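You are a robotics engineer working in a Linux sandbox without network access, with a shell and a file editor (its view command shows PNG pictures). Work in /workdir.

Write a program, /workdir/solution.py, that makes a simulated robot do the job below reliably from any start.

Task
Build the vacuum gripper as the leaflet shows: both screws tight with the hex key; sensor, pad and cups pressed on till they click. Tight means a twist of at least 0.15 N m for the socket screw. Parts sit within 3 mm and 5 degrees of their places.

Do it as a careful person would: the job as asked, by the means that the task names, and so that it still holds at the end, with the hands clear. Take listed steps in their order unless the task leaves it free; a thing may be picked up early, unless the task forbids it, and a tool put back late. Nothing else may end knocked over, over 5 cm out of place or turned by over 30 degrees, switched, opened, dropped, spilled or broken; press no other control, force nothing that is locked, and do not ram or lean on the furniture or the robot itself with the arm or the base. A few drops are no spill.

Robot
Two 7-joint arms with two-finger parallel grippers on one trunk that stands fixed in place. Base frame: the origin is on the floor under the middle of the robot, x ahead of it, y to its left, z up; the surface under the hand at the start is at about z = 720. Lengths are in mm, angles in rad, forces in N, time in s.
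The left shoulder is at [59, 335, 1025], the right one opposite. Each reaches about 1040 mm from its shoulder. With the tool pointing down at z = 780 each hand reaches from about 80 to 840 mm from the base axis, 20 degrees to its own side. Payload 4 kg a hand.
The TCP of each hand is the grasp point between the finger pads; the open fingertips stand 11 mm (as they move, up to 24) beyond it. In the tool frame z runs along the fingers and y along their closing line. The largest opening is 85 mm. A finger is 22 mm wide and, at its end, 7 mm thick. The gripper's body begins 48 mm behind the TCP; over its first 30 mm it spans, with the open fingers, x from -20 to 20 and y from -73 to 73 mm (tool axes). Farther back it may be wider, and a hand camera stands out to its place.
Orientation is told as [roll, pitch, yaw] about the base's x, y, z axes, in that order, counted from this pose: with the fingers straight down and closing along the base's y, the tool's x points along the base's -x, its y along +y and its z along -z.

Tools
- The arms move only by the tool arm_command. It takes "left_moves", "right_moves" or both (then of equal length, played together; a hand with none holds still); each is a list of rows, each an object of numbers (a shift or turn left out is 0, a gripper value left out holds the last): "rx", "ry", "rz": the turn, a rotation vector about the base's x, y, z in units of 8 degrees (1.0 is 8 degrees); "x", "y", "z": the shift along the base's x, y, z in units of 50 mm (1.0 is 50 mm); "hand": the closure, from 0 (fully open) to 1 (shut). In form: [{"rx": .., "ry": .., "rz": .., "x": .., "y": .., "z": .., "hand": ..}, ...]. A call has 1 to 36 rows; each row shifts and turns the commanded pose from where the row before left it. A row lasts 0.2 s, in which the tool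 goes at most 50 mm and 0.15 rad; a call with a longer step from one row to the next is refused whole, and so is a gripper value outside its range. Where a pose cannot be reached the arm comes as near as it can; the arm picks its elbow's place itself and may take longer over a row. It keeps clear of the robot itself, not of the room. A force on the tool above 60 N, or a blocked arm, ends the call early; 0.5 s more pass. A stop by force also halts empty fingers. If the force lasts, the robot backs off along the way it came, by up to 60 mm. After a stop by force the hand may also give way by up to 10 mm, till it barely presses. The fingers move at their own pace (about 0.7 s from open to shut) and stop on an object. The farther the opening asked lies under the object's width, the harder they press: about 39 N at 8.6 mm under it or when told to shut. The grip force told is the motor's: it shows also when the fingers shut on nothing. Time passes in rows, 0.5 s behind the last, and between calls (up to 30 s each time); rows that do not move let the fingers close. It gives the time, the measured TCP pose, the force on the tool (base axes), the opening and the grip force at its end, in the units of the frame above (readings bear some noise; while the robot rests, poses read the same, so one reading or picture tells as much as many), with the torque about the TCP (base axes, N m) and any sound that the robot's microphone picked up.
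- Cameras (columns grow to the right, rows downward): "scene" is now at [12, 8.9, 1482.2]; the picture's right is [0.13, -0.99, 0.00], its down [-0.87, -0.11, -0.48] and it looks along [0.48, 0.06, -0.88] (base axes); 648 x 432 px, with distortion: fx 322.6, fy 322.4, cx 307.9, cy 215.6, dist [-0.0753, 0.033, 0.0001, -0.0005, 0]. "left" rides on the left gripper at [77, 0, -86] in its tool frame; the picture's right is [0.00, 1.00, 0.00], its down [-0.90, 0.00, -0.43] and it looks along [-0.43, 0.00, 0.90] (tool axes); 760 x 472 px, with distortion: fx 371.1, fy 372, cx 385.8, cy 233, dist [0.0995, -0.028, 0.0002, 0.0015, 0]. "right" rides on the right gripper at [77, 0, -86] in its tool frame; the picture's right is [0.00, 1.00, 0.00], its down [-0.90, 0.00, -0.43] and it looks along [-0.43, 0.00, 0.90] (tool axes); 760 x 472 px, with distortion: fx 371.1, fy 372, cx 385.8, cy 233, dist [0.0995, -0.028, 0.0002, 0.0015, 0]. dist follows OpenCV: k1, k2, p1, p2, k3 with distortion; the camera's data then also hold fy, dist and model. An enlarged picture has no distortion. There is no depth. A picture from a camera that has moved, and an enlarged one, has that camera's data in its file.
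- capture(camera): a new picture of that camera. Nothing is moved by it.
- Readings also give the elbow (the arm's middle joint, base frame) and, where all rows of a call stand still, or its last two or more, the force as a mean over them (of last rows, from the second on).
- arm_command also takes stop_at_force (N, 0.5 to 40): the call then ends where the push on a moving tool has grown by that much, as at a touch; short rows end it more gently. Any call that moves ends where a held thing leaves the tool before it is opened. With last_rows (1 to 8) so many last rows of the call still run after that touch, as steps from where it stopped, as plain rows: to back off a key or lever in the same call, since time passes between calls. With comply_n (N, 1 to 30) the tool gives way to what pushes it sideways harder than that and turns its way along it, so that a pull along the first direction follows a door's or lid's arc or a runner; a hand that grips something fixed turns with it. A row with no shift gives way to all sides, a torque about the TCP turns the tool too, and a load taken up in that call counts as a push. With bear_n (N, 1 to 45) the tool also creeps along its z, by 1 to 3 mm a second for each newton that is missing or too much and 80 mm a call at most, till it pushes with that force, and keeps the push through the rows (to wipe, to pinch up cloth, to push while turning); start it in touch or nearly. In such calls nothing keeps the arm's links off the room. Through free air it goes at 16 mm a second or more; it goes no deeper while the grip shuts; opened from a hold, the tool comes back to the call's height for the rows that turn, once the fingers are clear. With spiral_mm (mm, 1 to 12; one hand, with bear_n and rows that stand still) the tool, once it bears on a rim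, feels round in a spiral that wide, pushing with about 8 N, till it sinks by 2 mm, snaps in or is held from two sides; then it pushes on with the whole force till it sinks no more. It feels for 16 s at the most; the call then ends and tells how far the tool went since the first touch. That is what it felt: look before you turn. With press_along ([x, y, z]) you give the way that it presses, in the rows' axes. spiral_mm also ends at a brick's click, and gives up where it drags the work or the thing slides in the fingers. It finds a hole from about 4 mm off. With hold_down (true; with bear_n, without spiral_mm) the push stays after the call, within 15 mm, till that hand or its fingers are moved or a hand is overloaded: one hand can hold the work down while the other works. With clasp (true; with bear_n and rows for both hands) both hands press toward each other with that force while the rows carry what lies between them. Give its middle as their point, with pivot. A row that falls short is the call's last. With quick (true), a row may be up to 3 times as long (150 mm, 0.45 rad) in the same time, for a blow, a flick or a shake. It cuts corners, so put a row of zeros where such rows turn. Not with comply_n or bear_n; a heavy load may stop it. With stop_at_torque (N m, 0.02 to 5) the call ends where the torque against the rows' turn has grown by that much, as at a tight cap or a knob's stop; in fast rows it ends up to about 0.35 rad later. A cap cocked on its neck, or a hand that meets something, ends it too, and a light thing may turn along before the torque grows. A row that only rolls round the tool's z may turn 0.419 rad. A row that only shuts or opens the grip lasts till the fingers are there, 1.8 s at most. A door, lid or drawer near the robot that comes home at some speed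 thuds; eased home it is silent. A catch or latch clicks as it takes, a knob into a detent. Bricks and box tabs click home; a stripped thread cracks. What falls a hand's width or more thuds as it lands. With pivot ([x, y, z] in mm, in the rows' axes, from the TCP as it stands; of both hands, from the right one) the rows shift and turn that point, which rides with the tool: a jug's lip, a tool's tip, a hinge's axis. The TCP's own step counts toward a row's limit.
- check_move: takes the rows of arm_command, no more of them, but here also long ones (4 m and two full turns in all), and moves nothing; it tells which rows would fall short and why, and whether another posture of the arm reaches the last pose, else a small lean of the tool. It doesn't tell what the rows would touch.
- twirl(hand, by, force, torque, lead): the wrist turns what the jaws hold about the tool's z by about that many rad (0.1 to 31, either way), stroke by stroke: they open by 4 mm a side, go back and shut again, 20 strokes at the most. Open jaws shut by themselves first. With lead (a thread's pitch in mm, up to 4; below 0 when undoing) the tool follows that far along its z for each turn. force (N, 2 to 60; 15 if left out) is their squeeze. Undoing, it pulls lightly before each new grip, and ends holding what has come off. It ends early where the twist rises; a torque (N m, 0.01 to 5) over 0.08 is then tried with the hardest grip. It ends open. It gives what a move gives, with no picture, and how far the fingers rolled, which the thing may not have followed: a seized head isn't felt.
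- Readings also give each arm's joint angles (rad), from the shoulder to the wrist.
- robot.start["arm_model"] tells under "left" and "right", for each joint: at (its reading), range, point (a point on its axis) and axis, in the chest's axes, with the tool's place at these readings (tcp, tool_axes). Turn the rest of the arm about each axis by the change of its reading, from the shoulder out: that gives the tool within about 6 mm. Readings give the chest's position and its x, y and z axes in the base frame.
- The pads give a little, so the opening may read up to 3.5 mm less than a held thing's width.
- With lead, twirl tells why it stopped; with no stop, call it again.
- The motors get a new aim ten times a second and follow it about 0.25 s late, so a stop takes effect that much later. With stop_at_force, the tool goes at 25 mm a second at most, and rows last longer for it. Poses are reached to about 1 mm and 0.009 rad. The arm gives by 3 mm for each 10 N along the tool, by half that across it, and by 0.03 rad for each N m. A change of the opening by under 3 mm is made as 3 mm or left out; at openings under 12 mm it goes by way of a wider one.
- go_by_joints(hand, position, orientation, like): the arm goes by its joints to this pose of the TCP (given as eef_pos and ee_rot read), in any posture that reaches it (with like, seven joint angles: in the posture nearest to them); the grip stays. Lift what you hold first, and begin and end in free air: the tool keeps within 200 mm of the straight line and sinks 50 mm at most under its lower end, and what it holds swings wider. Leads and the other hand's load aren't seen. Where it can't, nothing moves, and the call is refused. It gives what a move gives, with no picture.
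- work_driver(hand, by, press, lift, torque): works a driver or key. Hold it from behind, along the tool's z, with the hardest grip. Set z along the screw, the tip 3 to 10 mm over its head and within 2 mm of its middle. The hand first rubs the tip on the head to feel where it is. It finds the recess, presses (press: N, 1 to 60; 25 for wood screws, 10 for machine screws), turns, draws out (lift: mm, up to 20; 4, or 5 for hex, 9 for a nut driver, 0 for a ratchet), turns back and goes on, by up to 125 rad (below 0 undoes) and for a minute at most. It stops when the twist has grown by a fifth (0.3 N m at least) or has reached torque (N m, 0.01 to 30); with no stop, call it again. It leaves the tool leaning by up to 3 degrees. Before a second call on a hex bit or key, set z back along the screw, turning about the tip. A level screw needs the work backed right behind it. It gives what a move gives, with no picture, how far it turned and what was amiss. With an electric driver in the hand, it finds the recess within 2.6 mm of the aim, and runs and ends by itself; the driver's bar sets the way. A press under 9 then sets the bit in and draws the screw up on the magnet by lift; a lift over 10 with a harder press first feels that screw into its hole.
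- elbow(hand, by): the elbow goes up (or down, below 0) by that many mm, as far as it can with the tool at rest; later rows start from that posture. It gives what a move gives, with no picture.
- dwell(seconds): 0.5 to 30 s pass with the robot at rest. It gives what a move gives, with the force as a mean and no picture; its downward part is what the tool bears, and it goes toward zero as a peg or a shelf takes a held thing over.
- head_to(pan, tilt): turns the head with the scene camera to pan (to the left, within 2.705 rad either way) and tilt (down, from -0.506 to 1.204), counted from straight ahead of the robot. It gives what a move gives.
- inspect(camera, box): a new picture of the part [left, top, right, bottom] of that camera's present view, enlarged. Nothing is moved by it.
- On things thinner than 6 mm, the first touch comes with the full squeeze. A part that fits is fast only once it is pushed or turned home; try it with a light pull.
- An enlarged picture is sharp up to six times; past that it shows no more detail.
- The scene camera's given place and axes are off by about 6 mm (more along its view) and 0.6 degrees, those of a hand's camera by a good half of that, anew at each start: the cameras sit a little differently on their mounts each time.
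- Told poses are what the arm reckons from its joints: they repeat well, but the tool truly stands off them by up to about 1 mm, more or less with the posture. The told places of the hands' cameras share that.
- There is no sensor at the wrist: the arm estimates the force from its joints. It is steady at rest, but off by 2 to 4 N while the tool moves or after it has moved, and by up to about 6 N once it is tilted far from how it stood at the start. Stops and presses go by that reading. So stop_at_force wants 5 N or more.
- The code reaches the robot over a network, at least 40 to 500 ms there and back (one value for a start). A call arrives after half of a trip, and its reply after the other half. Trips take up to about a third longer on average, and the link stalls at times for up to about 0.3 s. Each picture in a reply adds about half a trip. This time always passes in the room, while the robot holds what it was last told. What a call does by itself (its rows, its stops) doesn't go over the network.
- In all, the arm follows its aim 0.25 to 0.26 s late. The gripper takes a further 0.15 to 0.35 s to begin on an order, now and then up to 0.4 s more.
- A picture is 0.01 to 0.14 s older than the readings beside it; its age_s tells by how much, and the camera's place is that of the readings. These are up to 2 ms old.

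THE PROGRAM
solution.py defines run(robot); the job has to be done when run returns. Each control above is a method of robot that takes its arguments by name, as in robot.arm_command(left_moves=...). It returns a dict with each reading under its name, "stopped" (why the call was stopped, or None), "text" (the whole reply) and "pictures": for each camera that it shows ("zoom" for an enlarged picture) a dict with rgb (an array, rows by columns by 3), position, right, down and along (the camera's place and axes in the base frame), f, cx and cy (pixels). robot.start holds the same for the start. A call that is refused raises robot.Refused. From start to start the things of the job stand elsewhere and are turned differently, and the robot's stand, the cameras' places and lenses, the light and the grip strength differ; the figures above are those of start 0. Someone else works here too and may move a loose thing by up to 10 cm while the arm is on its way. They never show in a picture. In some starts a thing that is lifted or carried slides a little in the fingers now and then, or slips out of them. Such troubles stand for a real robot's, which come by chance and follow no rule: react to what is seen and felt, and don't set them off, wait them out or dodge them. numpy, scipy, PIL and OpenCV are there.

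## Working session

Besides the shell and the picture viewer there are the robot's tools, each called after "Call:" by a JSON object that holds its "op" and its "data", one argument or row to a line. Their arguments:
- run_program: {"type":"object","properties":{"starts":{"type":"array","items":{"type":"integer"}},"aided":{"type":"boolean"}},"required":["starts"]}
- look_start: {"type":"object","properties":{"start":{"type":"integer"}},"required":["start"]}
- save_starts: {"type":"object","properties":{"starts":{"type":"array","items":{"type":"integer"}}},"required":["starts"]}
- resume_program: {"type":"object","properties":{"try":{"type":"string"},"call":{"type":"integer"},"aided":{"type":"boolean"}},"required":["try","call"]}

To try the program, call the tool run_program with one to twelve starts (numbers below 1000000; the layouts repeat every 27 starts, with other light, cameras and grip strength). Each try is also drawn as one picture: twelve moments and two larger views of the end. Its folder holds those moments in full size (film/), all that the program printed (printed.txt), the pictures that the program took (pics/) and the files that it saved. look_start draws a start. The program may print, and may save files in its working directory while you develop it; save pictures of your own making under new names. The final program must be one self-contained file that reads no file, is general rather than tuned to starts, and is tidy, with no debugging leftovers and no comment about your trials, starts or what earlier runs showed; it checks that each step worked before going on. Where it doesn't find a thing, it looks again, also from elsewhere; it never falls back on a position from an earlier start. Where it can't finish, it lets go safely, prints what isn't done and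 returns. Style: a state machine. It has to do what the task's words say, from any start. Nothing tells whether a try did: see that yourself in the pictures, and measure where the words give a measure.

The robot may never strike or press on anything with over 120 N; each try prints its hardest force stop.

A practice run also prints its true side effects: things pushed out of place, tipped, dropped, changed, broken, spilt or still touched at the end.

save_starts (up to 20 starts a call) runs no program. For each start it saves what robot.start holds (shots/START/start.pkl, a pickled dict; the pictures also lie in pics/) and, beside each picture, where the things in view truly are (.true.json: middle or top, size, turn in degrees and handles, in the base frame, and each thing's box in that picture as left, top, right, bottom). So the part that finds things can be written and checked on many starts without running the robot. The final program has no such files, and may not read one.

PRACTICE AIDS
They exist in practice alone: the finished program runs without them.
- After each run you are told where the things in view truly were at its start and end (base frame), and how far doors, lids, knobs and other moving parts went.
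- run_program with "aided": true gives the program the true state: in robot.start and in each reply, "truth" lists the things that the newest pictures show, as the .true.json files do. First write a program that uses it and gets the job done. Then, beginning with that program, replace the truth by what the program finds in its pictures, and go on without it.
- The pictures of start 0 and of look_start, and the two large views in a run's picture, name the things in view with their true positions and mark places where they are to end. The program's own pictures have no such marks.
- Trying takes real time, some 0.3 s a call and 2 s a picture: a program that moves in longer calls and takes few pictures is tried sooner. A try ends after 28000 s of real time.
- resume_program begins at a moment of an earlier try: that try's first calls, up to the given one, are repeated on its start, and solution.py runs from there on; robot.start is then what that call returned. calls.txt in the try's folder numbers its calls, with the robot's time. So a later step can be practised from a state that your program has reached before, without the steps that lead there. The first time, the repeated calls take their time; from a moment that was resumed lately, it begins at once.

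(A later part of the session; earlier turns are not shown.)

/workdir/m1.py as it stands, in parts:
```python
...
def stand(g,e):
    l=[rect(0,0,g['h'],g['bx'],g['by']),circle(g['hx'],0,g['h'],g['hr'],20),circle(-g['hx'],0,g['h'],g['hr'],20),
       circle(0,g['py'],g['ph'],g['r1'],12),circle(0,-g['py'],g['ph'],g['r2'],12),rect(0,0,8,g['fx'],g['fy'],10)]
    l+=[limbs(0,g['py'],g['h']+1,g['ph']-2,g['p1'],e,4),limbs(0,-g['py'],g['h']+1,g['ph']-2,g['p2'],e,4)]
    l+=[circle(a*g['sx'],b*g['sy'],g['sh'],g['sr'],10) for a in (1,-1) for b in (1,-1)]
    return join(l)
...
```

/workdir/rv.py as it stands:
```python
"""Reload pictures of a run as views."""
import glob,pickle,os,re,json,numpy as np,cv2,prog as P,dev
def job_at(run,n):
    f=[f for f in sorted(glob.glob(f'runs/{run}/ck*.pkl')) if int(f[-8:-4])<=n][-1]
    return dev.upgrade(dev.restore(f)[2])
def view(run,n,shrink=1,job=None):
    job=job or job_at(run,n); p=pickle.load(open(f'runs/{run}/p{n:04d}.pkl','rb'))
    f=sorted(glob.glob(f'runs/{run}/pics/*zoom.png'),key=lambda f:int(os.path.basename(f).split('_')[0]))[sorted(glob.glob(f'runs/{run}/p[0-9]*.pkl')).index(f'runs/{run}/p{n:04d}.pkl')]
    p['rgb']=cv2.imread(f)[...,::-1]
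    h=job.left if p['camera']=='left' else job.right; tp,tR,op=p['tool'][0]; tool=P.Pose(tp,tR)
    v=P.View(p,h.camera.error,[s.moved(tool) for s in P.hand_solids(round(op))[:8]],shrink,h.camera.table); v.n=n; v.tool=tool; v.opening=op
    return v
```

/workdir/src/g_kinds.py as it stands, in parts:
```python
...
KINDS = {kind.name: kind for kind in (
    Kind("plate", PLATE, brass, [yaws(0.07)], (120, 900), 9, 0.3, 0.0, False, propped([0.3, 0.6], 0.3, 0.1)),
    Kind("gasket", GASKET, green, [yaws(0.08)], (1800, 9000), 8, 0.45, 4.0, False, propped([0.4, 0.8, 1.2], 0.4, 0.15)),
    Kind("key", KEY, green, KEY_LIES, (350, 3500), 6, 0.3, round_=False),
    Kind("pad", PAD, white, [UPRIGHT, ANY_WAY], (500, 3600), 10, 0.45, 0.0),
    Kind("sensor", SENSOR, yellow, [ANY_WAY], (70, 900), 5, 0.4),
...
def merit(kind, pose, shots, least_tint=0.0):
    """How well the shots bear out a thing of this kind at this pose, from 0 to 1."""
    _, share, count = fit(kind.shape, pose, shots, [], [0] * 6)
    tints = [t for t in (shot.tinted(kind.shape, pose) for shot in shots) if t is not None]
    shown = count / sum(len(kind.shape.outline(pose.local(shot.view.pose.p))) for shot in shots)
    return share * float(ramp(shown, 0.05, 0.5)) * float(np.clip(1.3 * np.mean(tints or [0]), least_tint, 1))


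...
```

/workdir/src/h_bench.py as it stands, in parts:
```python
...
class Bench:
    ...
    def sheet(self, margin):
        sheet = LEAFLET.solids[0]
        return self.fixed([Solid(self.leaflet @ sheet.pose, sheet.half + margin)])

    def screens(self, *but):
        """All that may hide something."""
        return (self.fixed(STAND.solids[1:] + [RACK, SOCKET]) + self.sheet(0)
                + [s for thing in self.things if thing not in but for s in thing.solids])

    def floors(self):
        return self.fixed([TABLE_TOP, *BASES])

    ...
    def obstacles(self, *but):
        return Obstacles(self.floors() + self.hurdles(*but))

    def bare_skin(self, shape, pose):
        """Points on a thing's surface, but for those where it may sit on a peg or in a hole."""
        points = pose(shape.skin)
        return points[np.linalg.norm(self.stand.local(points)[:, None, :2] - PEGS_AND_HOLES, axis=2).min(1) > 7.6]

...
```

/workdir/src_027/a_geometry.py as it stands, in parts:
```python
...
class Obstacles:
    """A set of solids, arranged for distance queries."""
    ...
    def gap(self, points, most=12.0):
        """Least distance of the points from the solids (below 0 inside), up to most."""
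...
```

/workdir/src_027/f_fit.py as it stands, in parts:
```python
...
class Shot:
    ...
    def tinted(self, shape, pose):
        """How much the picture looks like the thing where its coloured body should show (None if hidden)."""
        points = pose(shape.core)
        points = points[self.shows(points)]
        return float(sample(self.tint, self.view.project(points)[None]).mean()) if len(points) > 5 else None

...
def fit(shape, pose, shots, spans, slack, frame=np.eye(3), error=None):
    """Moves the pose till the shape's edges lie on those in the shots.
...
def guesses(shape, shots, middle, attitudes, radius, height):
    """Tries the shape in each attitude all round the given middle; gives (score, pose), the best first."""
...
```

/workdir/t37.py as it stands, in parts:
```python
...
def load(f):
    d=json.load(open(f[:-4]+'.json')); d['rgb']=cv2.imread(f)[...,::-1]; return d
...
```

View /workdir/v/a.png

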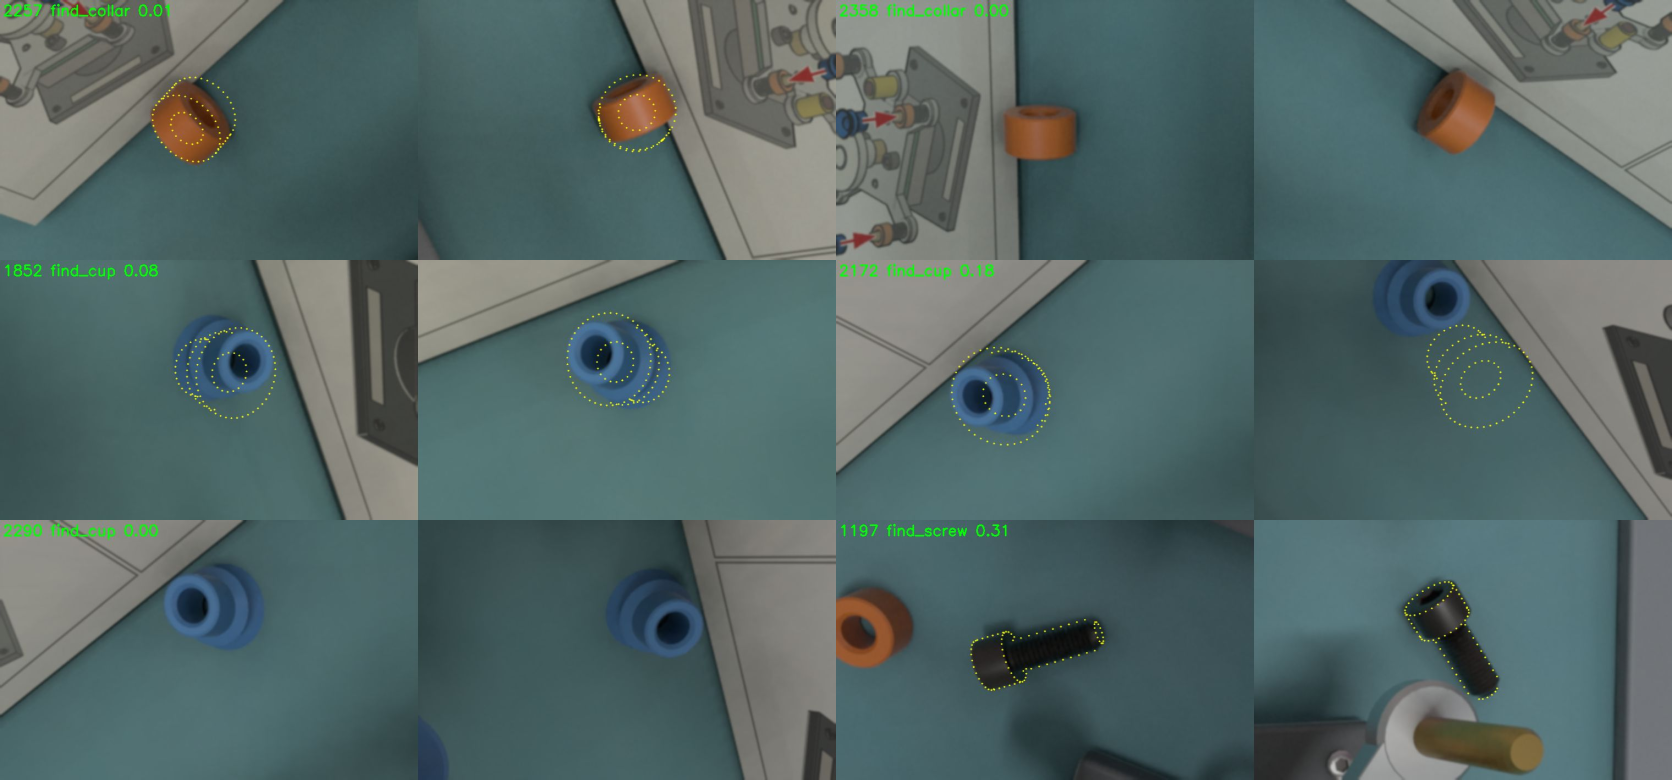

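```bash
cd /workdir && cat > t50.py <<'E'
import sys, numpy as np, prog as P, dev
from rv import *
def terms(run,ns,name,place):
    job=job_at(run,ns[0]); b=job.bench; kind=P.KINDS[name]; shape=kind.shape
    views=[view(run,n,kind.shrink,job) for n in ns]
    shots=kind.shots(views,np.array(place,float),b.screens()); ground=b.obstacles()
    print(run,name,'leaflet',dev.fmt(b.stand@b.leaflet))
    for lies in kind.lies:
        for s,pose in P.guesses(shape,shots,np.array(place,float),lies,12,9)[:2]:
            free=P.fit(shape,pose,shots,P.SPANS,[3,3,3,.15,.15,.15])[0]
            _,share,count=P.fit(shape,free,shots,[],[0]*6)
            print('  ',dev.fmt(free),free(shape.middle),'merit %.2f share %.2f'%(P.merit(kind,free,shots),share),'tint',[s.tinted(shape,free) for s in shots],
                  'gap %.1f'%ground.gap(b.bare_skin(shape,free)),'sheet gap %.1f'%P.Obstacles(b.sheet(0)).gap(free(shape.skin),30),'floor %.1f'%P.Obstacles(b.floors()).gap(free(shape.skin),30))
    return job,views
if __name__=='__main__':
    terms('028_start3',(2254,2257),'collar',(759.9,67.5,731.7))
    terms('028_start6',(1849,1852),'cup',(779,-76.4,736.1))
    terms('028_start21',(2287,2290),'cup',(757.7,-112.8,743.1))
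    job,_=terms('028_start24',(1191,1194,1197),'screw',(661.7,-65.6,728.6))
    print([dev.fmt(t) for t in job.bench.things])
E
python3 t50.py
```

```text
028_start3 collar leaflet <772.7 -75.8 723.1 t34@-1 y-1>
   <765.0 70.7 722.7 t16@-162 y-0> [763.7  70.3 727.5] merit 0.44 share 0.44 tint [0.9266892671585083, 0.7910175323486328] gap -7.8 sheet gap 1.2 floor 0.2
   <763.7 66.4 727.8 t88@91 y1> [763.7  71.4 727.9] merit 0.72 share 0.72 tint [1.0, 0.881615936756134] gap -7.0 sheet gap 2.2 floor -1.2
   <763.6 76.4 728.0 t92@-89 y1> [763.6  71.4 727.9] merit 0.73 share 0.73 tint [1.0, 0.8811415433883667] gap -7.0 sheet gap 2.2 floor -1.2
028_start6 cup leaflet <801.4 -118.0 722.1 t33@4 y5>
   <787.7 -73.9 738.6 t180@124 y0> [787.7 -73.8 729.2] merit 0.95 share 0.95 tint [0.9905973672866821, 0.993490993976593] gap -8.3 sheet gap 0.8 floor -0.2
   <785.3 -75.5 717.7 t2@-57 y0> [785.5 -75.8 727.1] merit 0.31 share 0.31 tint [0.9445341229438782, 0.9889378547668457] gap -4.8 sheet gap 4.7 floor -2.6
   <787.7 -73.9 738.6 t180@124 y0> [787.7 -73.8 729.2] merit 0.95 share 0.95 tint [0.9905973672866821, 0.993490993976593] gap -8.3 sheet gap 0.8 floor -0.2
   <787.8 -73.9 738.6 t179@150 y-120> [787.7 -73.8 729.2] merit 0.94 share 0.94 tint [0.9943031072616577, 0.9937306642532349] gap -8.2 sheet gap 0.8 floor -0.2
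028_start21 cup leaflet <777.0 -202.2 732.1 t40@0 y0>
   <769.4 -111.2 742.5 t179@-56 y0> [ 769.5 -111.3  733.2] merit 0.64 share 0.64 tint [0.9454718828201294, 0.9636813998222351] gap -9.3 sheet gap -0.3 floor 3.6
   <766.2 -112.8 725.1 t1@-169 y-0> [ 766.1 -112.8  734.4] merit 0.25 share 0.25 tint [0.8243264555931091, 0.833319365978241] gap -6.3 sheet gap 3.0 floor 5.0
   <769.4 -111.2 742.5 t179@-56 y0> [ 769.5 -111.3  733.2] merit 0.64 share 0.64 tint [0.9454718828201294, 0.9636813998222351] gap -9.3 sheet gap -0.3 floor 3.6
   <768.4 -115.5 742.3 t168@73 y-1> [ 769.  -113.6  733.1] merit 0.38 share 0.38 tint [0.9785318970680237, 0.949479341506958] gap -9.2 sheet gap -0.2 floor 1.9
028_start24 screw leaflet <767.1 -56.6 714.9 t28@5 y3>
   <651.3 -73.2 723.1 t82@38 y-42> [663.  -64.1 725.2] merit 0.73 share 0.73 tint [0.8932329416275024, 0.729519248008728, 0.7764182686805725] gap -4.2 sheet gap 30.0 floor -0.7
   <651.4 -73.2 723.6 t84@38 y-45> [663.1 -63.9 725.1] merit 0.60 share 0.60 tint [0.8959790468215942, 0.6832568645477295, 0.7664461731910706] gap -4.2 sheet gap 30.0 floor -0.7
   <651.3 -73.2 723.1 t82@38 y-41> [663.  -64.1 725.3] merit 0.74 share 0.74 tint [0.8944600224494934, 0.7262833118438721, 0.7778752446174622] gap -4.1 sheet gap 30.0 floor -0.6
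   <651.3 -73.2 723.0 t81@38 y-43> [663.  -64.1 725.2] merit 0.72 share 0.72 tint [0.8946137428283691, 0.7294151186943054, 0.7810342907905579] gap -4.1 sheet gap 30.0 floor -0.7
['key[ 575.1 -400.2  802.6]', 'plate[594.5  20.4 789.8]', 'gasket[595.   19.8 766.6]', 'pad[400.8 386.9 733.5]', 'sensor[607.  237.6 734.1]', 'collar[405.3 -80.6 725. ]', 'collar[683.1 -57.5 725. ]', 'collar[678.8 128.4 727.2]', 'collar[387.8 222.2 725. ]', 'cup[739.4 198.3 729.4]', 'cup[360.3 178.7 729.4]', 'cup[375.5  84.1 729.4]', 'cup[706.4 382.  729.4]', 'spring[692.5  71.5 728. ]', 'spring[684.7  18.3 728. ]', 'spring[640.9 392.4 728. ]', 'spring[511.4 -39.1 728. ]', 'screw[615.5  20.5 777.1]']
```

```bash
cd /workdir && for k in 5 10; do echo "== $k"; grep -E "locate|seen |PRINT|DROP" runs/028_start$k/log.txt | tail -42 | sed -E 's/ +/ /g' | cut -c1-170; done
```

```text
== 5
1381 3244 seen spring: 0.74[742. 188.] 0.67[531. 187.] 0.59[603. 188.] 0.45[572. 369.] 0.44[520. 356.] 0.33[759. 260.] 0.33[ 603. -281.] 0.32[ 552. -150.] 0.31[519. 205.]
1391 3263.0 locate L spring [742.4 187.5 738.1] -> None cpu2.2
1397 3272.9 locate L spring [531.4 187.5 736. ] -> None 
1403 3282.5 locate L spring [603.5 187.8 734.4] -> None 
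1409 3290.5 locate L spring [572.2 369.5 741. ] -> None 
1488 3434 seen spring: 0.89[808. 247.] 0.73[661. -45.] 0.72[554. 69.] 0.69[589. 74.] 0.67[ 592. -351.] 0.63[592. -44.] 0.61[737. 187.] 0.57[640. 21.] 0.51[638. 128.] 0.49
1495 3447.7 locate L spring [807.8 246.8 833.5] -> None 
1501 3458.8 locate L spring [660.5 -45.5 728.1] -> None 
1510 3476.9 locate L spring [554.1 69.3 764.6] -> <547.0 69.2 772.7 t92@-0 y-101> err[-90. 49.2 -12.6] tilt0 cpu2.3
1514 3487.7 !! pick Trouble the spring is not seen where it was
1514 3487.7 !! pick Trouble the spring is not seen where it was
1514 3487.7 PRINT pick: the spring is not seen where it was
1524 3506.7 locate R spring [555. 69.2 772.4] spring[555. 69.2 772.4] -> None cpu2.5
1537 3531 seen spring: 0.42[ 643. -137.] 0.28[647. 67.] 0.25[537. -53.] 0.22[ 529. -134.] 0.15[571. 206.] 0.14[ 529. -105.] 0.10[624. 208.] 0.07[523. 206.] 0.07[676. -56.
1544 3546.2 locate R spring [ 643.3 -137.1 739. ] -> None 
1557 3589 seen spring: 0.80[734. 180.] 0.67[550. 17.] 0.66[650. 114.] 0.63[744. 64.] 0.59[638. 20.] 0.52[ 644. -144.] 0.52[740. 93.] 0.51[634. 117.] 0.49[602. 22.] 0.45[5
1566 3605.4 locate L spring [733.8 179.9 730.9] -> None cpu2.4
1572 3615.0 locate L spring [550. 16.8 735. ] -> None 
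1581 3628.3 locate L spring [650.1 114.1 789.8] -> None cpu1.8
1587 3639.8 locate L spring [743.8 64. 738. ] -> None 
1675 3807 seen spring: 0.77[547. 22.] 0.75[545. 120.] 0.73[644. 122.] 0.69[ 592. -351.] 0.60[ 592. -369.] 0.53[756. 249.] 0.52[565. 34.] 0.51[518. 378.] 0.50[ 508. -148.]
1684 3822.6 locate R spring [547.3 22. 792.6] -> None cpu1.8
1691 3836.5 locate L spring [544.6 120. 786.8] -> None 
1697 3845.5 locate L spring [644.4 121.8 788.8] -> <644.6 123.6 776.1 t16@-84 y1> err[-0.2 1.4 -1.2] tilt0 
1704 3858.0 locate R spring [ 591.6 -351.3 795.4] -> None 
1789 4031 seen spring: 0.91[637. 114.] 0.87[556. 83.] 0.78[644. 20.] 0.69[740. 182.] 0.68[546. 14.] 0.64[651. -40.] 0.58[ 538. -143.] 0.58[563. 34.] 0.53[ 617. -142.] 0.5
1795 4040.1 locate L spring [637.1 113.8 794.1] -> <647.7 117.3 776.9 t12@139 y1> err[ 1.4 -1.6 -0.3] tilt0 
1804 4056.9 locate L spring [555.6 82.9 776.4] -> <563.1 71.9 774.1 t87@180 y-51> err[-89.9 -48.1 -10.5] tilt0 cpu2.4
1808 4068.7 !! pick Trouble the spring is not seen where it was
1808 4068.7 !! pick Trouble the spring is not seen where it was
1808 4068.7 PRINT pick: the spring is not seen where it was
1815 4084.0 locate L spring [555.1 71.9 774.5] spring[555.1 71.9 774.5] -> None cpu1.0
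1824 4097 seen spring: 0.79[740. 181.] 0.45[ 538. -110.] 0.30[614. 176.] 0.12[669. 316.] cpu2.2
1830 4108.8 locate L spring [739.6 181. 733.5] -> None 
1837 4120.5 locate R spring [ 537.6 -109.8 739. ] -> None cpu1.1
1854 4171 seen spring: 0.83[632. 30.] 0.70[550. 17.] 0.67[544. 120.] 0.63[733. 180.] 0.63[599. 22.] 0.62[744. 64.] 0.61[639. 19.] 0.52[634. 117.] 0.52[603. 64.] 0.51[740.
1863 4189.6 locate L spring [632.3 29.6 783. ] -> None cpu2.1
1869 4200.8 locate L spring [550. 16.8 735. ] -> None 
1875 4210.5 locate L spring [543.6 119.6 787.4] -> <545.3 115.9 776.4 t14@103 y0> err[-100.1 -2.2 -0.8] tilt0 
1884 4227.6 locate L spring [732.8 180.2 731. ] -> None cpu2.3
1884 4227.6 PRINT no spring is found
1885 4233.1 PRINT Not done: spring at (-50, -50), collar at (50, 50), collar at (50, -50), collar at (-50, 50), collar at (-50, -50), cup at (50, 50), cup at (50, -50), c
== 10
1307 2525 seen spring: 0.68[603. 27.] 0.63[589. 28.] 0.58[543. 72.] 0.54[547. -4.] 0.45[552. 80.] 0.44[609. 49.] 0.38[562. 34.] 0.36[635. -1.] 0.35[626. 26.] 0.32[519. 16
1313 2535.8 locate L spring [602.9 27.1 827.6] -> <603.3 29.0 815.0 t4@-77 y-0> err[-0.6 0.5 -1. ] tilt0 
1322 2545.6 locate L spring [589.5 28. 827.4] -> None cpu2.3
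1328 2552.1 locate L spring [543. 71.9 792.5] -> None 
1337 2563.7 locate L spring [546.6 -4.4 779.2] -> None cpu2.3
1346 2576.3 locate L spring [551.8 80.3 787. ] -> None cpu2.0
1379 2639.1 DROP spring <523.0 62.3 857.1 t117@-50 y-51> row 23/24
1380 2640.2 PRINT insert: forced drop of spring
1392 2658.6 locate R spring [536.6 45.9 732. ] spring[536.6 45.9 732. ] -> <516.0 54.2 727.0 t90@-23 y67> err[2.3 0. 0. ] tilt90 cpu2.8
1399 2674.0 PRINT pick: something is in the way of the fingers at the spring
1409 2687.1 locate R spring [523.3 51. 727. ] spring[523.3 51. 727. ] -> <527.7 48.3 727.0 t90@153 y63> err[-0.4 0.9 0. ] tilt90 cpu2.5
1433 2730.1 locate L cup [404.4 40.7 732.8] cup[404.4 40.7 732.8] -> <410.7 30.8 728.4 t81@121 y24> err[-0. 0.8 0.9] tilt80 cpu1.4
1464 2780.2 locate R spring [543.6 -28.4 784.6] spring[543.6 -28.4 784.6] -> None cpu1.8
1473 2792 seen spring: 0.63[ 600. -112.] 0.22[ 612. -186.] 0.19[ 535. -186.] 0.18[ 610. -156.] cpu2.1
1479 2798.2 locate R spring [ 600.1 -111.8 733.3] -> None 
1496 2840 seen spring: 0.83[638. -32.] 0.59[648. 122.] 0.59[554. 63.] 0.58[580. 140.] 0.58[603. 15.] 0.53[564. 81.] 0.47[566. 116.] 0.46[617. -19.] 0.44[539. -17.] 0.43[5
1502 2849.2 locate L spring [638.3 -31.7 735. ] -> None 
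1508 2855.9 locate L spring [648.2 121.7 728. ] -> None 
1514 2862.9 locate L spring [553.7 63.4 784.9] -> <550.9 69.9 778.4 t20@172 y1> err[2.2 0.3 0.9] tilt180 cpu1.0
1520 2868.9 locate L spring [580.5 139.8 734.6] -> None 
1602 2972 seen spring: 0.52[ 505. -113.] 0.48[ 547. -158.] 0.43[ 601. -319.] 0.43[562. -33.] 0.40[691. 340.] 0.36[707. 158.] 0.36[ 907. -262.] 0.31[ 546. -200.] 0.29[ 483
1608 2978.1 locate R spring [ 505. -113. 732.6] -> None 
1614 2984.3 locate R spring [ 547.1 -157.7 745.2] -> None 
1621 2992.2 locate R spring [ 601.1 -319.4 735. ] -> None 
1627 3000.2 locate R spring [562. -33. 737.] -> None cpu1.0
1710 3131 seen spring: 0.75[573. 20.] 0.71[556. 65.] 0.62[ 934. -215.] 0.62[553. 82.] 0.51[494. 333.] 0.51[ 550. -203.] 0.50[631. 117.] 0.49[618. 19.] 0.48[539. 57.] 0.48
1716 3140.7 locate L spring [572.7 19.7 826. ] -> None 
1723 3149.7 locate L spring [555.8 64.5 791.6] -> <542.1 73.2 777.6 t14@-33 y1> err[-2.3 2.1 0.3] tilt180 
1727 3157.8 locate R spring [ 934.2 -215.1 733.2] -> None 
1737 3174.2 locate L spring [553.2 81.6 788. ] -> <545.2 71.1 777.8 t2@-24 y0> err[-0.6 1. 0.8] tilt180 cpu2.0
1822 3302 seen spring: 0.73[546. -34.] 0.66[558. -18.] 0.66[ 595. -321.] 0.65[549. 66.] 0.57[586. 15.] 0.49[595. -15.] 0.45[563. 16.] 0.33[ 649. -174.] 0.32[ 541. -426.] 
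1831 3313.2 locate R spring [546.4 -34.4 777.8] -> None cpu1.7
1837 3319.1 locate R spring [558. -18.2 785.6] -> None cpu1.0
1843 3326.1 locate R spring [ 594.9 -321.2 756.2] -> None 
1852 3338.1 locate R spring [549. 66.1 790.7] -> None cpu1.8
1940 3464 seen spring: 0.80[557. 38.] 0.79[556. 65.] 0.75[ 588. -406.] 0.71[546. -34.] 0.57[640. -30.] 0.55[495. 335.] 0.50[592. 24.] 0.49[591. -17.] 0.47[542. -9.] 0.43[
1946 3471.1 locate L spring [556.8 38.3 781.9] -> None cpu1.1
1952 3479.9 locate L spring [555.7 64.7 789. ] -> <545.0 71.2 778.0 t2@-11 y0> err[-0.7 1.2 1. ] tilt180 
1959 3490.6 locate R spring [ 588.1 -406. 796.4] -> None 
1968 3504.6 locate R spring [545.6 -34.2 777.9] -> None cpu1.6
1968 3504.6 PRINT no spring is found
1969 3509.1 PRINT Not done: spring at (-50, -50), collar at (50, 50), collar at (50, -50), collar at (-50, 50), collar at (-50, -50), cup at (50, 50), cup at (50, -50), c
```

```bash
cd /workdir && python3 - <<'E'
from t50 import *
terms('028_start5',(1827,1830),'spring',(739.6,181,733.5))
E
./lg 028_start10 1409 1464 170 | head -60; echo; ./lg 028_start17 1 99999 170 | grep -n -E "DROP collar|PRINT|push|unblock" | tail -50 | head -34
```

```text
028_start5 spring leaflet <754.4 37.9 721.3 t33@0 y0>
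   <741.6 182.1 719.1 t2@-155 y-0> [741.4 182.  727.1] merit 0.77 share 0.77 tint [0.9863361120223999, 0.9719324111938477] gap -4.8 sheet gap 4.7 floor -1.1
   <746.0 174.2 725.7 t90@123 y33> [741.7 180.9 725.8] merit 0.49 share 0.49 tint [0.9281761646270752, 0.9563086032867432] gap -6.8 sheet gap 2.2 floor -1.2
   <735.5 178.9 727.0 t89@28 y-60> [742.5 182.6 727.1] merit 0.46 share 0.46 tint [0.9823019504547119, 0.9123628735542297] gap -7.5 sheet gap 1.6 floor -0.0
   <743.0 183.3 718.3 t14@-144 y-1> [741.5 182.2 726. ] merit 0.66 share 0.66 tint [0.9881644248962402, 0.9751799702644348] gap -5.8 sheet gap 3.7 floor -3.4
   <745.8 180.2 717.8 t19@157 y1> [743.4 181.3 725.3] merit 0.63 share 0.63 tint [0.9886490702629089, 0.9864847660064697] gap -7.5 sheet gap 1.5 floor -4.5
1409 2687.1 locate R spring [523.3 51. 727. ] spring[523.3 51. 727. ] -> <527.7 48.3 727.0 t90@153 y63> err[-0.4 0.9 0. ] tilt90 cpu2.5
1409 2687.1 plan spring[520.6 51.9 727. ] list6 -> [inf None None] cpu1.6
1409 2687.1 unblock spring[520.6 51.9 727. ] list6
1409 2687.1 plan spring[520.6 51.9 727. ] list6 [cup[504.8 28.4 729.4]] -> [10.25 (right at <527.7 48.3 727.0 t90@153 y-32> tool <508.4 58.2 747.1 t135@-27 y153> w14 way1
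1409 2687.1 pick 
1412 2702.0 . elbow {'hand': 'left', 'by': 200} [473.6 -12.2 772.2] F [ 1.7 -1.3 0.4]
1414 2703.1 refit cup 0.94 moved [-1.3 0.1 0. ] turned0.0 err[-0.5 0.5 0.4] tilt180
1415 2706.5 feel left <494.5 17.1 744.9 t126@52 y52> -> 0.83 at[494.6 15.6 744.7] F[ 1. -1. 0.5] op28.4 
1417 2708.4 settle left <494.5 17.1 744.9 t126@52 y52> 0.70 -> None off[0.2 0.3 0. ] 
1418 2710.4 set_width left 11.50 -> None op14.8 gf15.5 F[ 2.8 -1.6 1.6] 
1420 2712.9 lay_down 
1420 2712.9 lay_down L [<409.3 32.4 733.5 t100@120 y-60>]
1422 2719.0 . elbow {'hand': 'left', 'by': 200} [411. 29.6 783.6] F [ 2.9 -1.4 -0.6]
1423 2720.1 still_holds L -> True op14.8 gf16.9 
1424 2720.1 refit cup 0.59 moved [-0.1 0. 0.2] turned0.1 err[ 0.5 -0.2 0.9] tilt100
1424 2720.1 refit cup 0.66 moved [ 0.6 -1.1 0.6] turned0.6 err[ 1.2 -1.3 1.5] tilt100
1424 2720.1 refit cup 0.65 moved [ 0.7 -1.3 0.3] turned0.6 err[ 1.1 -1.3 1.5] tilt100
1424 2720.1 refit cup 0.64 moved [ 0.5 -1.1 0.1] turned5.5 err[ 1. -1. 1.4] tilt100
1424 2720.1 refit cup 0.65 moved [ 0.7 -1.3 0.3] turned0.6 err[ 1.1 -1.3 1.5] tilt100
1424 2720.1 refit cup 0.59 moved [-0. -0.2 -0.2] turned7.0 err[ 0.4 -0.2 1.1] tilt100
1424 2720.1 refit cup 0.53 moved [-0.4 0.6 0.1] turned2.2 err[0.1 0.6 1.4] tilt100
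1424 2720.1 measure_grip L -> 1.19 <3.9 0.1 14.1 t54@-180 y-0> cup[405. 40. 767.4] op14.80 err[ 1. -1. 1.4] tilt100 
1425 2722.4 feel left <410.6 30.3 748.7 t155@120 y-60> -> 0.10 at[410.4 30.5 748.8] F[1. 0. 3.1] op14.8 
1426 2723.6 set_width left 29.00 -> None op28.8 gf0.1 F[0.8 0.1 2. ] 
1427 2724.9 make_sure cup[404.4 40.7 732.8]
1433 2730.1 locate L cup [404.4 40.7 732.8] cup[404.4 40.7 732.8] -> <410.7 30.8 728.4 t81@121 y24> err[-0. 0.8 0.9] tilt80 cpu1.4
1433 2730.1 plan spring[520.6 51.9 727. ] list6 -> [10.25 (right at <527.7 48.3 727.0 t90@153 y-32> tool <508.4 58.2 747.1 t135@-27 y153> w14 way1) (right at <546.4 70.2 
1433 2730.1 pick 
1437 2741.6 refit spring 0.70 moved [-0.1 -0.2 -0.6] turned0.7 err[-0.5 0.7 -0.6] tilt90
1438 2744.1 feel right <508.5 57.9 746.7 t136@-27 y153> -> -0.27 at[509.1 58.4 746.6] F[-0.1 1.6 -2.5] op23.6 
1440 2746.0 settle right <508.5 57.9 746.7 t136@-27 y153> 0.70 -> None off[ 0.1 -0.3 0. ] 
1441 2747.1 set_width right 5.00 -> None op13.2 gf32.7 F[-0.3 -0.3 -0.9] 
1443 2749.5 insert 
1443 2749.5 insert R spring at (-50, 50)
1445 2757.2 still_holds R -> True op13.2 gf31.5 
1446 2757.2 refit spring 0.80 moved [-1.4 1.4 -0.4] turned0.6 err[-0.7 1.4 1.1] tilt179
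1446 2757.2 refit spring 0.87 moved [ 0.2 -0.1 -1.3] turned0.1 err[-0.5 1.3 -0.1] tilt179
1446 2757.2 refit spring 0.83 moved [ 0.5 0.1 -1.3] turned0.5 err[-0.5 1.3 -0.1] tilt179
1446 2757.2 refit spring 0.83 moved [-0.5 0.4 -0.7] turned0.6 err[-0.8 1.2 0.6] tilt179
1446 2757.2 refit spring 0.51 moved [ 0.7 -0.1 -1.9] turned1.1 err[ 0.3 0.6 -0.6] tilt179
1446 2757.2 refit spring 0.84 moved [-0.4 0.5 -0.9] turned3.7 err[-0.7 1.2 0.4] tilt179
1446 2757.2 refit spring 0.68 moved [-0.1 -0.1 -0.1] turned0.5 err[-5.9 4.7 0.3] tilt179
1446 2757.2 measure_grip R -> 2.55 <-3.4 -0.4 29.5 t136@-0 y-180> spring[546.5 71.3 844.9] op13.20 err[-0.5 1.3 -0.1] tilt179 
1447 2757.2 refit plate 0.24 moved [-0.6 0.8 -0.3] turned0.0 err[-1.2 2.9 -0.6] tilt0
1447 2757.2 refit plate 0.39 moved [0.3 0.1 0. ] turned0.7 err[-0.8 3. -0.6] tilt0
1448 2759.6 feel right <529.7 81.9 837.4 t136@-36 y-36> -> 0.09 at[530.7 81.4 837.4] F[ 0. -0.6 -1.8] op13.2 
1450 2761.5 settle right <529.7 81.9 837.4 t136@-36 y-36> 0.35 -> None off[-0.1 0.2 -0.1] 
1451 2763.3 feel right <529.7 81.9 810.0 t136@-36 y-36> step=5 -> -0.48 at[529.8 81.8 809.5] F[ 0. 0.1 -1.8] op13.2 
1451 2763.3 lower R <529.7 81.9 810.0 t136@-36 y-36> 23.40 -> True 
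1452 2764.6 set_width right 23.00 -> None op23.2 gf0.1 F[ 0.6 0. -2.2] 
1453 2766.0 check 
1455 2767.0 refit spring 0.95 moved [ 0.3 -0.7 -0.7] turned0.2 err[-1. 0.9 -1.1] tilt180
1455 2767.0 fasten 
1455 2767.0 look_again 
1455 2767.0 make_sure spring[543.6 -28.4 784.6]
1464 2780.2 locate R spring [543.6 -28.4 784.6] spring[543.6 -28.4 784.6] -> None cpu1.8
1464 2780.2 search [spring] [543.6 -28.4 784.6] 150 False

921:1534 3209.8 PRINT push: the collar cannot be got at
925:1540 3236.6 unblock collar[704.1 14.7 725. ] [[<594.2 -80.1 795.3 t0@142 y-0> 0.00] [<594.1 -80.1 805.3 t180@-38 y-0> 0.00] [<594.2 -80.1 800.3 t0@142 y-0> 1.25] [<594.1 
927:1540 3236.6 push 
928:1540 3236.6 plan_push [left right] collar[704.1 14.7 725. ] -> None cpu6.4
929:1540 3236.6 PRINT push: the collar cannot be got at
933:1546 3261.7 unblock collar[704.1 14.4 725. ] [[<594.2 -80.1 795.3 t0@142 y-0> 0.00] [<594.1 -80.1 805.3 t180@-38 y-0> 0.00] [<594.2 -80.1 800.3 t0@142 y-0> 1.25] [<594.1 
935:1546 3261.7 push 
936:1546 3261.7 plan_push [left right] collar[704.1 14.4 725. ] -> None cpu7.0
937:1546 3261.7 PRINT push: the collar cannot be got at
941:1552 3287.9 unblock collar[704. 14.6 725. ] [[<594.2 -80.1 795.3 t0@142 y-0> 0.00] [<594.1 -80.1 805.3 t180@-38 y-0> 0.00] [<594.2 -80.1 800.3 t0@142 y-0> 1.25] [<594.1 -
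943:1552 3287.9 push 
944:1552 3287.9 plan_push [left right] collar[704. 14.6 725. ] -> None cpu6.2
945:1552 3287.9 PRINT push: the collar cannot be got at
949:1558 3314.7 unblock collar[704.2 14.7 725. ] [[<594.2 -80.1 795.3 t0@142 y-0> 0.00] [<594.1 -80.1 805.3 t180@-38 y-0> 0.00] [<594.2 -80.1 800.3 t0@142 y-0> 1.25] [<594.1 
951:1558 3314.7 push 
952:1558 3314.7 plan_push [left right] collar[704.2 14.7 725. ] -> None cpu6.2
953:1558 3314.7 PRINT push: the collar cannot be got at
957:1564 3337.8 unblock collar[704. 14.8 725. ] [[<594.2 -80.1 795.3 t0@142 y-0> 0.00] [<594.1 -80.1 805.3 t180@-38 y-0> 0.00] [<594.2 -80.1 800.3 t0@142 y-0> 1.25] [<594.1 -
959:1564 3337.8 push 
960:1564 3337.8 plan_push [left right] collar[704. 14.8 725. ] -> None cpu6.8
961:1564 3337.8 PRINT push: the collar cannot be got at
965:1570 3364.2 unblock collar[704.2 14.4 725. ] [[<594.2 -80.1 795.3 t0@142 y-0> 0.00] [<594.1 -80.1 805.3 t180@-38 y-0> 0.00] [<594.2 -80.1 800.3 t0@142 y-0> 1.25] [<594.1 
967:1570 3364.2 push 
968:1570 3364.2 plan_push [left right] collar[704.2 14.4 725. ] -> None cpu7.0
969:1570 3364.2 PRINT push: the collar cannot be got at
973:1576 3390.3 unblock collar[703.9 14.6 725. ] [[<594.2 -80.1 795.3 t0@142 y-0> 0.00] [<594.1 -80.1 805.3 t180@-38 y-0> 0.00] [<594.2 -80.1 800.3 t0@142 y-0> 1.25] [<594.1 
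975:1576 3390.3 push 
976:1576 3390.3 plan_push [left right] collar[703.9 14.6 725. ] -> None cpu7.0
977:1576 3390.3 PRINT push: the collar cannot be got at
981:1582 3417.5 unblock collar[704.1 14.5 725. ] [[<594.2 -80.1 795.3 t0@142 y-0> 0.00] [<594.1 -80.1 805.3 t180@-38 y-0> 0.00] [<594.2 -80.1 800.3 t0@142 y-0> 1.25] [<594.1 
983:1582 3417.5 push 
984:1582 3417.5 plan_push [left right] collar[704.1 14.5 725. ] -> None cpu7.1
985:1582 3417.5 PRINT push: the collar cannot be got at
989:1588 3442.3 unblock collar[704. 14.6 725. ] [[<594.2 -80.1 795.3 t0@142 y-0> 0.00] [<594.1 -80.1 805.3 t180@-38 y-0> 0.00] [<594.2 -80.1 800.3 t0@142 y-0> 1.25] [<594.1 -
```

```bash
cd /workdir && grep -E "locate|seen |PRINT|DROP" runs/028_start19/log.txt | tail -32 | sed -E 's/ +/ /g' | cut -c1-170; ls runs/028_start19/*find_gasket* | tail -12; python3 -c "
import json,glob
d=json.load(open('shots/0/pics/000_scene.true.json')) if glob.glob('shots/0/pics/000_scene.true.json') else None
print([t['name'] for t in (d if isinstance(d,list) else d.get('things',[]))] if d else glob.glob('shots/0/*/*'))"
```

```text
929 1718 seen gasket: 0.13[739. -95.] cpu3.0
945 1753 seen gasket: 0.29[ 731. -126.] cpu11.7
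 954 1790.4 locate R gasket [ 731.2 -125.9 731. ] -> <732.4 -98.1 757.1 t49@0 y-57> err[-0.1 -0.1 0.4] tilt49 cpu49.2
 965 1840.2 locate R gasket [776.7 -55.6 758.2] gasket[776.7 -55.6 758.2] -> None cpu24.6
977 1880 seen gasket: 0.10[745. -94.] cpu3.8
993 1914 seen gasket: 0.40[746. -97.] cpu13.0
1003 1954.7 locate R gasket [745.5 -97.5 723. ] -> <732.5 -97.8 757.1 t49@0 y123> err[0.1 0.2 0.4] tilt49 cpu61.5
1014 2006.0 locate R gasket [776.6 -54.7 758.1] gasket[776.6 -54.7 758.1] -> None cpu24.2
1033 2058 seen gasket: 0.18[738. -96.] cpu4.8
1049 2086 seen gasket: 0.94[733. -97.] cpu7.8
1058 2120.1 locate R gasket [733.4 -97.2 758. ] -> <731.6 -98.3 756.0 t45@1 y-54> err[-0.9 -0.2 -0.6] tilt49 cpu57.9
1069 2170.4 locate R gasket [775.9 -56. 757. ] gasket[775.9 -56. 757. ] -> None cpu22.9
1089 2223 seen gasket: 0.13[742. -96.] cpu3.9
1102 2255 seen gasket: 0.50[731. -93.] cpu12.8
1108 2261.8 locate R gasket [730.8 -93.2 761.2] -> <732.6 -98.2 757.4 t49@0 y-57> err[ 0.1 -0.2 0.7] tilt49 cpu14.9
1120 2308.9 locate R gasket [756.2 -43.5 756.7] gasket[756.2 -43.5 756.7] -> None cpu25.1
1136 2357 seen gasket: 0.07[746. -87.] 0.00[741. -98.] cpu3.6
1152 2393 seen gasket: 0.54[731. -92.] cpu12.3
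1158 2402.6 locate R gasket [731.4 -92.4 761.6] -> <732.3 -98.2 757.1 t49@0 y-57> err[-0.2 -0.2 0.4] tilt49 cpu15.3
1169 2449.4 locate R gasket [756.9 -42.6 759. ] gasket[756.9 -42.6 759. ] -> None cpu21.1
1188 2498 seen gasket: 0.14[741. -98.] 0.08[746. -88.] cpu3.7
1204 2535 seen gasket: 0.52[732. -94.] cpu12.5
1213 2570.9 locate R gasket [731.6 -93.7 760.6] -> <732.4 -98.1 756.8 t49@0 y-57> err[-0.1 -0.1 0.1] tilt49 cpu46.0
1224 2624.2 locate R gasket [756.9 -42.7 757.9] gasket[756.9 -42.7 757.9] -> None cpu23.5
1240 2669 seen gasket: 0.17[739. -95.] cpu2.2
1256 2699 seen gasket: 0.95[733. -97.] cpu7.9
1265 2734.7 locate R gasket [733.4 -97.2 757.9] -> <731.5 -98.1 756.1 t45@1 y-54> err[-1.1 -0.1 -0.5] tilt49 cpu59.5
1276 2786.4 locate R gasket [776. -55. 757.1] gasket[776. -55. 757.1] -> None cpu22.5
1288 2826 seen gasket: 0.16[740. -95.] cpu3.4
1304 2861 seen gasket: 0.00[746. -98.] cpu13.6
1304 2860.7 PRINT no gasket is found
1305 2864.2 PRINT Not done: gasket, plate, screw at (21, 0), screw at (-21, 0), sensor at (0, -53), pad, spring at (50, 50), spring at (50, -50), spring at (-50, 50), spr
runs/028_start19/o1058_find_gasket.jpg
runs/028_start19/o1069_find_gasket.jpg
runs/028_start19/o1108_find_gasket.jpg
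runs/028_start19/o1120_find_gasket.jpg
runs/028_start19/o1158_find_gasket.jpg
runs/028_start19/o1169_find_gasket.jpg
runs/028_start19/o1210_find_gasket.jpg
runs/028_start19/o1213_find_gasket.jpg
runs/028_start19/o1224_find_gasket.jpg
runs/028_start19/o1262_find_gasket.jpg
runs/028_start19/o1265_find_gasket.jpg
runs/028_start19/o1276_find_gasket.jpg
['flange gasket', 'gripper plate', 'stem spring', 'guide collar', 'stem spring', 'guide collar', 'stem spring', 'guide collar', 'stem spring', 'guide collar', 'lifting pad', 'cell sensor', 'socket screw', 'socket screw', 'suction cup', 'suction cup']
```

```bash
cd /workdir && ./lg 028_start19 954 965 230; ./lg 028_start19 1108 1112 230; echo; grep -E "PRINT|DROP" runs/028_start17/log.txt | tail -30 | head -14 | cut -c1-150; python3 - <<'E'
import cv2, numpy as np, glob
rows=[]
for f in (glob.glob('runs/028_start19/o0954_find*')[0], sorted(glob.glob('runs/028_start17/o15*_find_collar*'))[-1]):
    im=cv2.imread(f)[:, :1520]; rows.append(im)
cv2.imwrite('v/a.png',np.vstack(rows))
from rv import *
job=job_at('028_start17',1590); print(dev.fmt(job.bench.stand),dev.fmt(job.bench.stand@job.bench.leaflet)); print([dev.fmt(t) for t in job.bench.things if not t.seat])
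job=job_at('028_start19',955); print(dev.fmt(job.bench.stand),dev.fmt(job.bench.stand@job.bench.leaflet)); print([dev.fmt(t) for t in job.bench.things if not t.seat])
E
```

```text
 954 1790.4 locate R gasket [ 731.2 -125.9 731. ] -> <732.4 -98.1 757.1 t49@0 y-57> err[-0.1 -0.1 0.4] tilt49 cpu49.2
 954 1790.4 plan gasket[733.9 -98.1 758.4] .. -> [inf None None] 
 954 1790.4 unblock gasket[733.9 -98.1 758.4] [[<694.4 -80.5 769.5 t0@0 y-0> 0.00] [<694.4 -80.5 771.5 t0@0 y-0> 0.50]]
 954 1790.4 plan gasket[733.9 -98.1 758.4] .. -> [inf None None] 
 954 1790.4 push 
 954 1790.4 plan_push [left right] gasket[733.9 -98.1 758.4] -> [right <696.2 -134.4 819.1 t163@-0 y-0> [42.4 42.4 0. ]] cpu9.4
 954 1790.4 push R gasket[733.9 -98.1 758.4] <696.2 -134.4 819.1 t163@-0 y-0> [42.4 42.4 0. ]
 956 1825.8 feel right <696.2 -134.4 819.1 t163@-0 y-0> -> -1.34 at[ 697.2 -133.4 818. ] F[ 0.5 1.8 -2. ] op0.0 
 957 1828.8 feel right <738.6 -92.0 819.1 t163@-0 y-0> -> -0.28 at[739. -91.9 818.9] F[-0.8 2. -1.7] op0.0 
 958 1832.2 feel right <696.2 -134.4 819.1 t163@-0 y-0> -> 0.53 at[ 696.8 -134.2 819.6] F[ 2.3 3.2 -1.4] op0.0 
 959 1833.5 make_sure gasket[776.7 -55.6 758.2]
 965 1840.2 locate R gasket [776.7 -55.6 758.2] gasket[776.7 -55.6 758.2] -> None cpu24.6
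 965 1840.2 search [gasket] [776.7 -55.6 758.2] 150 False
1108 2261.8 locate R gasket [730.8 -93.2 761.2] -> <732.6 -98.2 757.4 t49@0 y-57> err[ 0.1 -0.2 0.7] tilt49 cpu14.9
1108 2261.8 plan gasket[734.1 -98.2 758.7] .. -> [inf None None] 
1108 2261.8 unblock gasket[734.1 -98.2 758.7] [[<694.4 -80.5 769.5 t0@0 y-0> 0.00] [<694.4 -80.5 771.5 t0@0 y-0> 0.50]]
1108 2261.8 plan gasket[734.1 -98.2 758.7] .. -> [inf None None] 
1108 2261.8 push 
1108 2261.8 plan_push [left right] gasket[734.1 -98.2 758.7] -> [right <710.1 -156.1 817.2 t180@0 y45> [23. 55.4 0. ]] cpu9.6
1108 2261.8 push R gasket[734.1 -98.2 758.7] <710.1 -156.1 817.2 t180@0 y45> [23. 55.4 0. ]
1110 2291.4 feel right <710.1 -156.1 817.2 t180@0 y45> -> -0.29 at[ 709.8 -156. 816.9] F[ 1.1 4.2 -0.3] op0.0 
1111 2294.1 . arm_command {'stop_at_force': 6.0} stopped in row 10 (right hand): the force on the tool changed by as much as was asked; the commanded pose now lies on the row's line, as far along as the tool got [ 725.2 -121.3 818
1111 2294.1 feel right <733.1 -100.7 817.2 t180@0 y45> -> 22.08 at[ 725.2 -121.3 818. ] F[-0.9 2.3 -2.1] op0.0 
1112 2295.8 feel right <733.1 -100.7 817.2 t180@0 y45> -> 0.93 at[ 732.2 -101.4 815.2] F[ 0.3 2.7 -1.1] op0.0 

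1084 2390.1 PRINT pick: the spring is not seen where it was
1119 2453.5         DROP spring <691.1 54.9 880.7 t171@-35 y-33> row 6/8
1120 2454.9 PRINT insert: forced drop of spring
1165 2531.0         DROP spring <515.2 54.1 880.0 t170@97 y76> row 6/14
1166 2532.6 PRINT insert: forced drop of spring
1233 2646.8         DROP spring <623.0 35.4 880.0 t133@-124 y50> row 15/17
1234 2648.2 PRINT insert: forced drop of spring
1317 2806.2         DROP spring <428.8 -24.5 902.4 t168@86 y16> row 13/21
1318 2807.6 PRINT insert: forced drop of spring
1379 2903.8         DROP collar <703.3 27.4 879.4 t171@-36 y-37> row 8/10
1380 2905.4 PRINT insert: forced drop of collar
1448 3015.3         DROP collar <601.6 -110.0 879.9 t180@153 y24> row 9/13
1449 3016.7 PRINT insert: forced drop of collar
1516 3134.8 PRINT push: the collar cannot be got at
<646.1 -29.6 720.0 t0@0 y-0> <831.4 77.4 718.4 t31@1 y0>
['cup[589.9  61.  729.4]', 'cup[532.8 -22.  730.4]', 'cup[752.  107.2 735.4]', 'cup[455.4 -88.5 729.4]', 'key[ 625.1 -450.5  802.1]', 'collar[704.   14.6 725. ]']
<694.3 -79.6 720.0 t0@0 y-0> <857.7 0.2 714.6 t28@-1 y-1>
['key[ 674.8 -500.3  802.9]', 'plate[ 748.5 -169.5  747.8]', 'sensor[ 558.1 -172.4  728.5]', 'screw[ 597.6 -216.8  730.8]', 'screw[ 576.  -449.3  725.3]', 'collar[645.5 -73.  733. ]', 'collar[769.8 146.3 731. ]', 'collar[512.1 152.7 725. ]', 'collar[855.1 268.8 725. ]', 'cup[545.2 114.1 729.4]', 'cup[660.7 126.8 736.3]', 'cup[710.6 310.7 729.4]', 'cup[822.5  85.1 729.5]', 'spring[457.  115.3 728. ]', 'spring[659.9 284.3 727.8]', 'spring[591.1  77.9 734. ]', 'spring[794.  288.2 728. ]', 'pad[691.6  45.  739.5]', 'gasket[733.9 -98.1 758.4]']
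```

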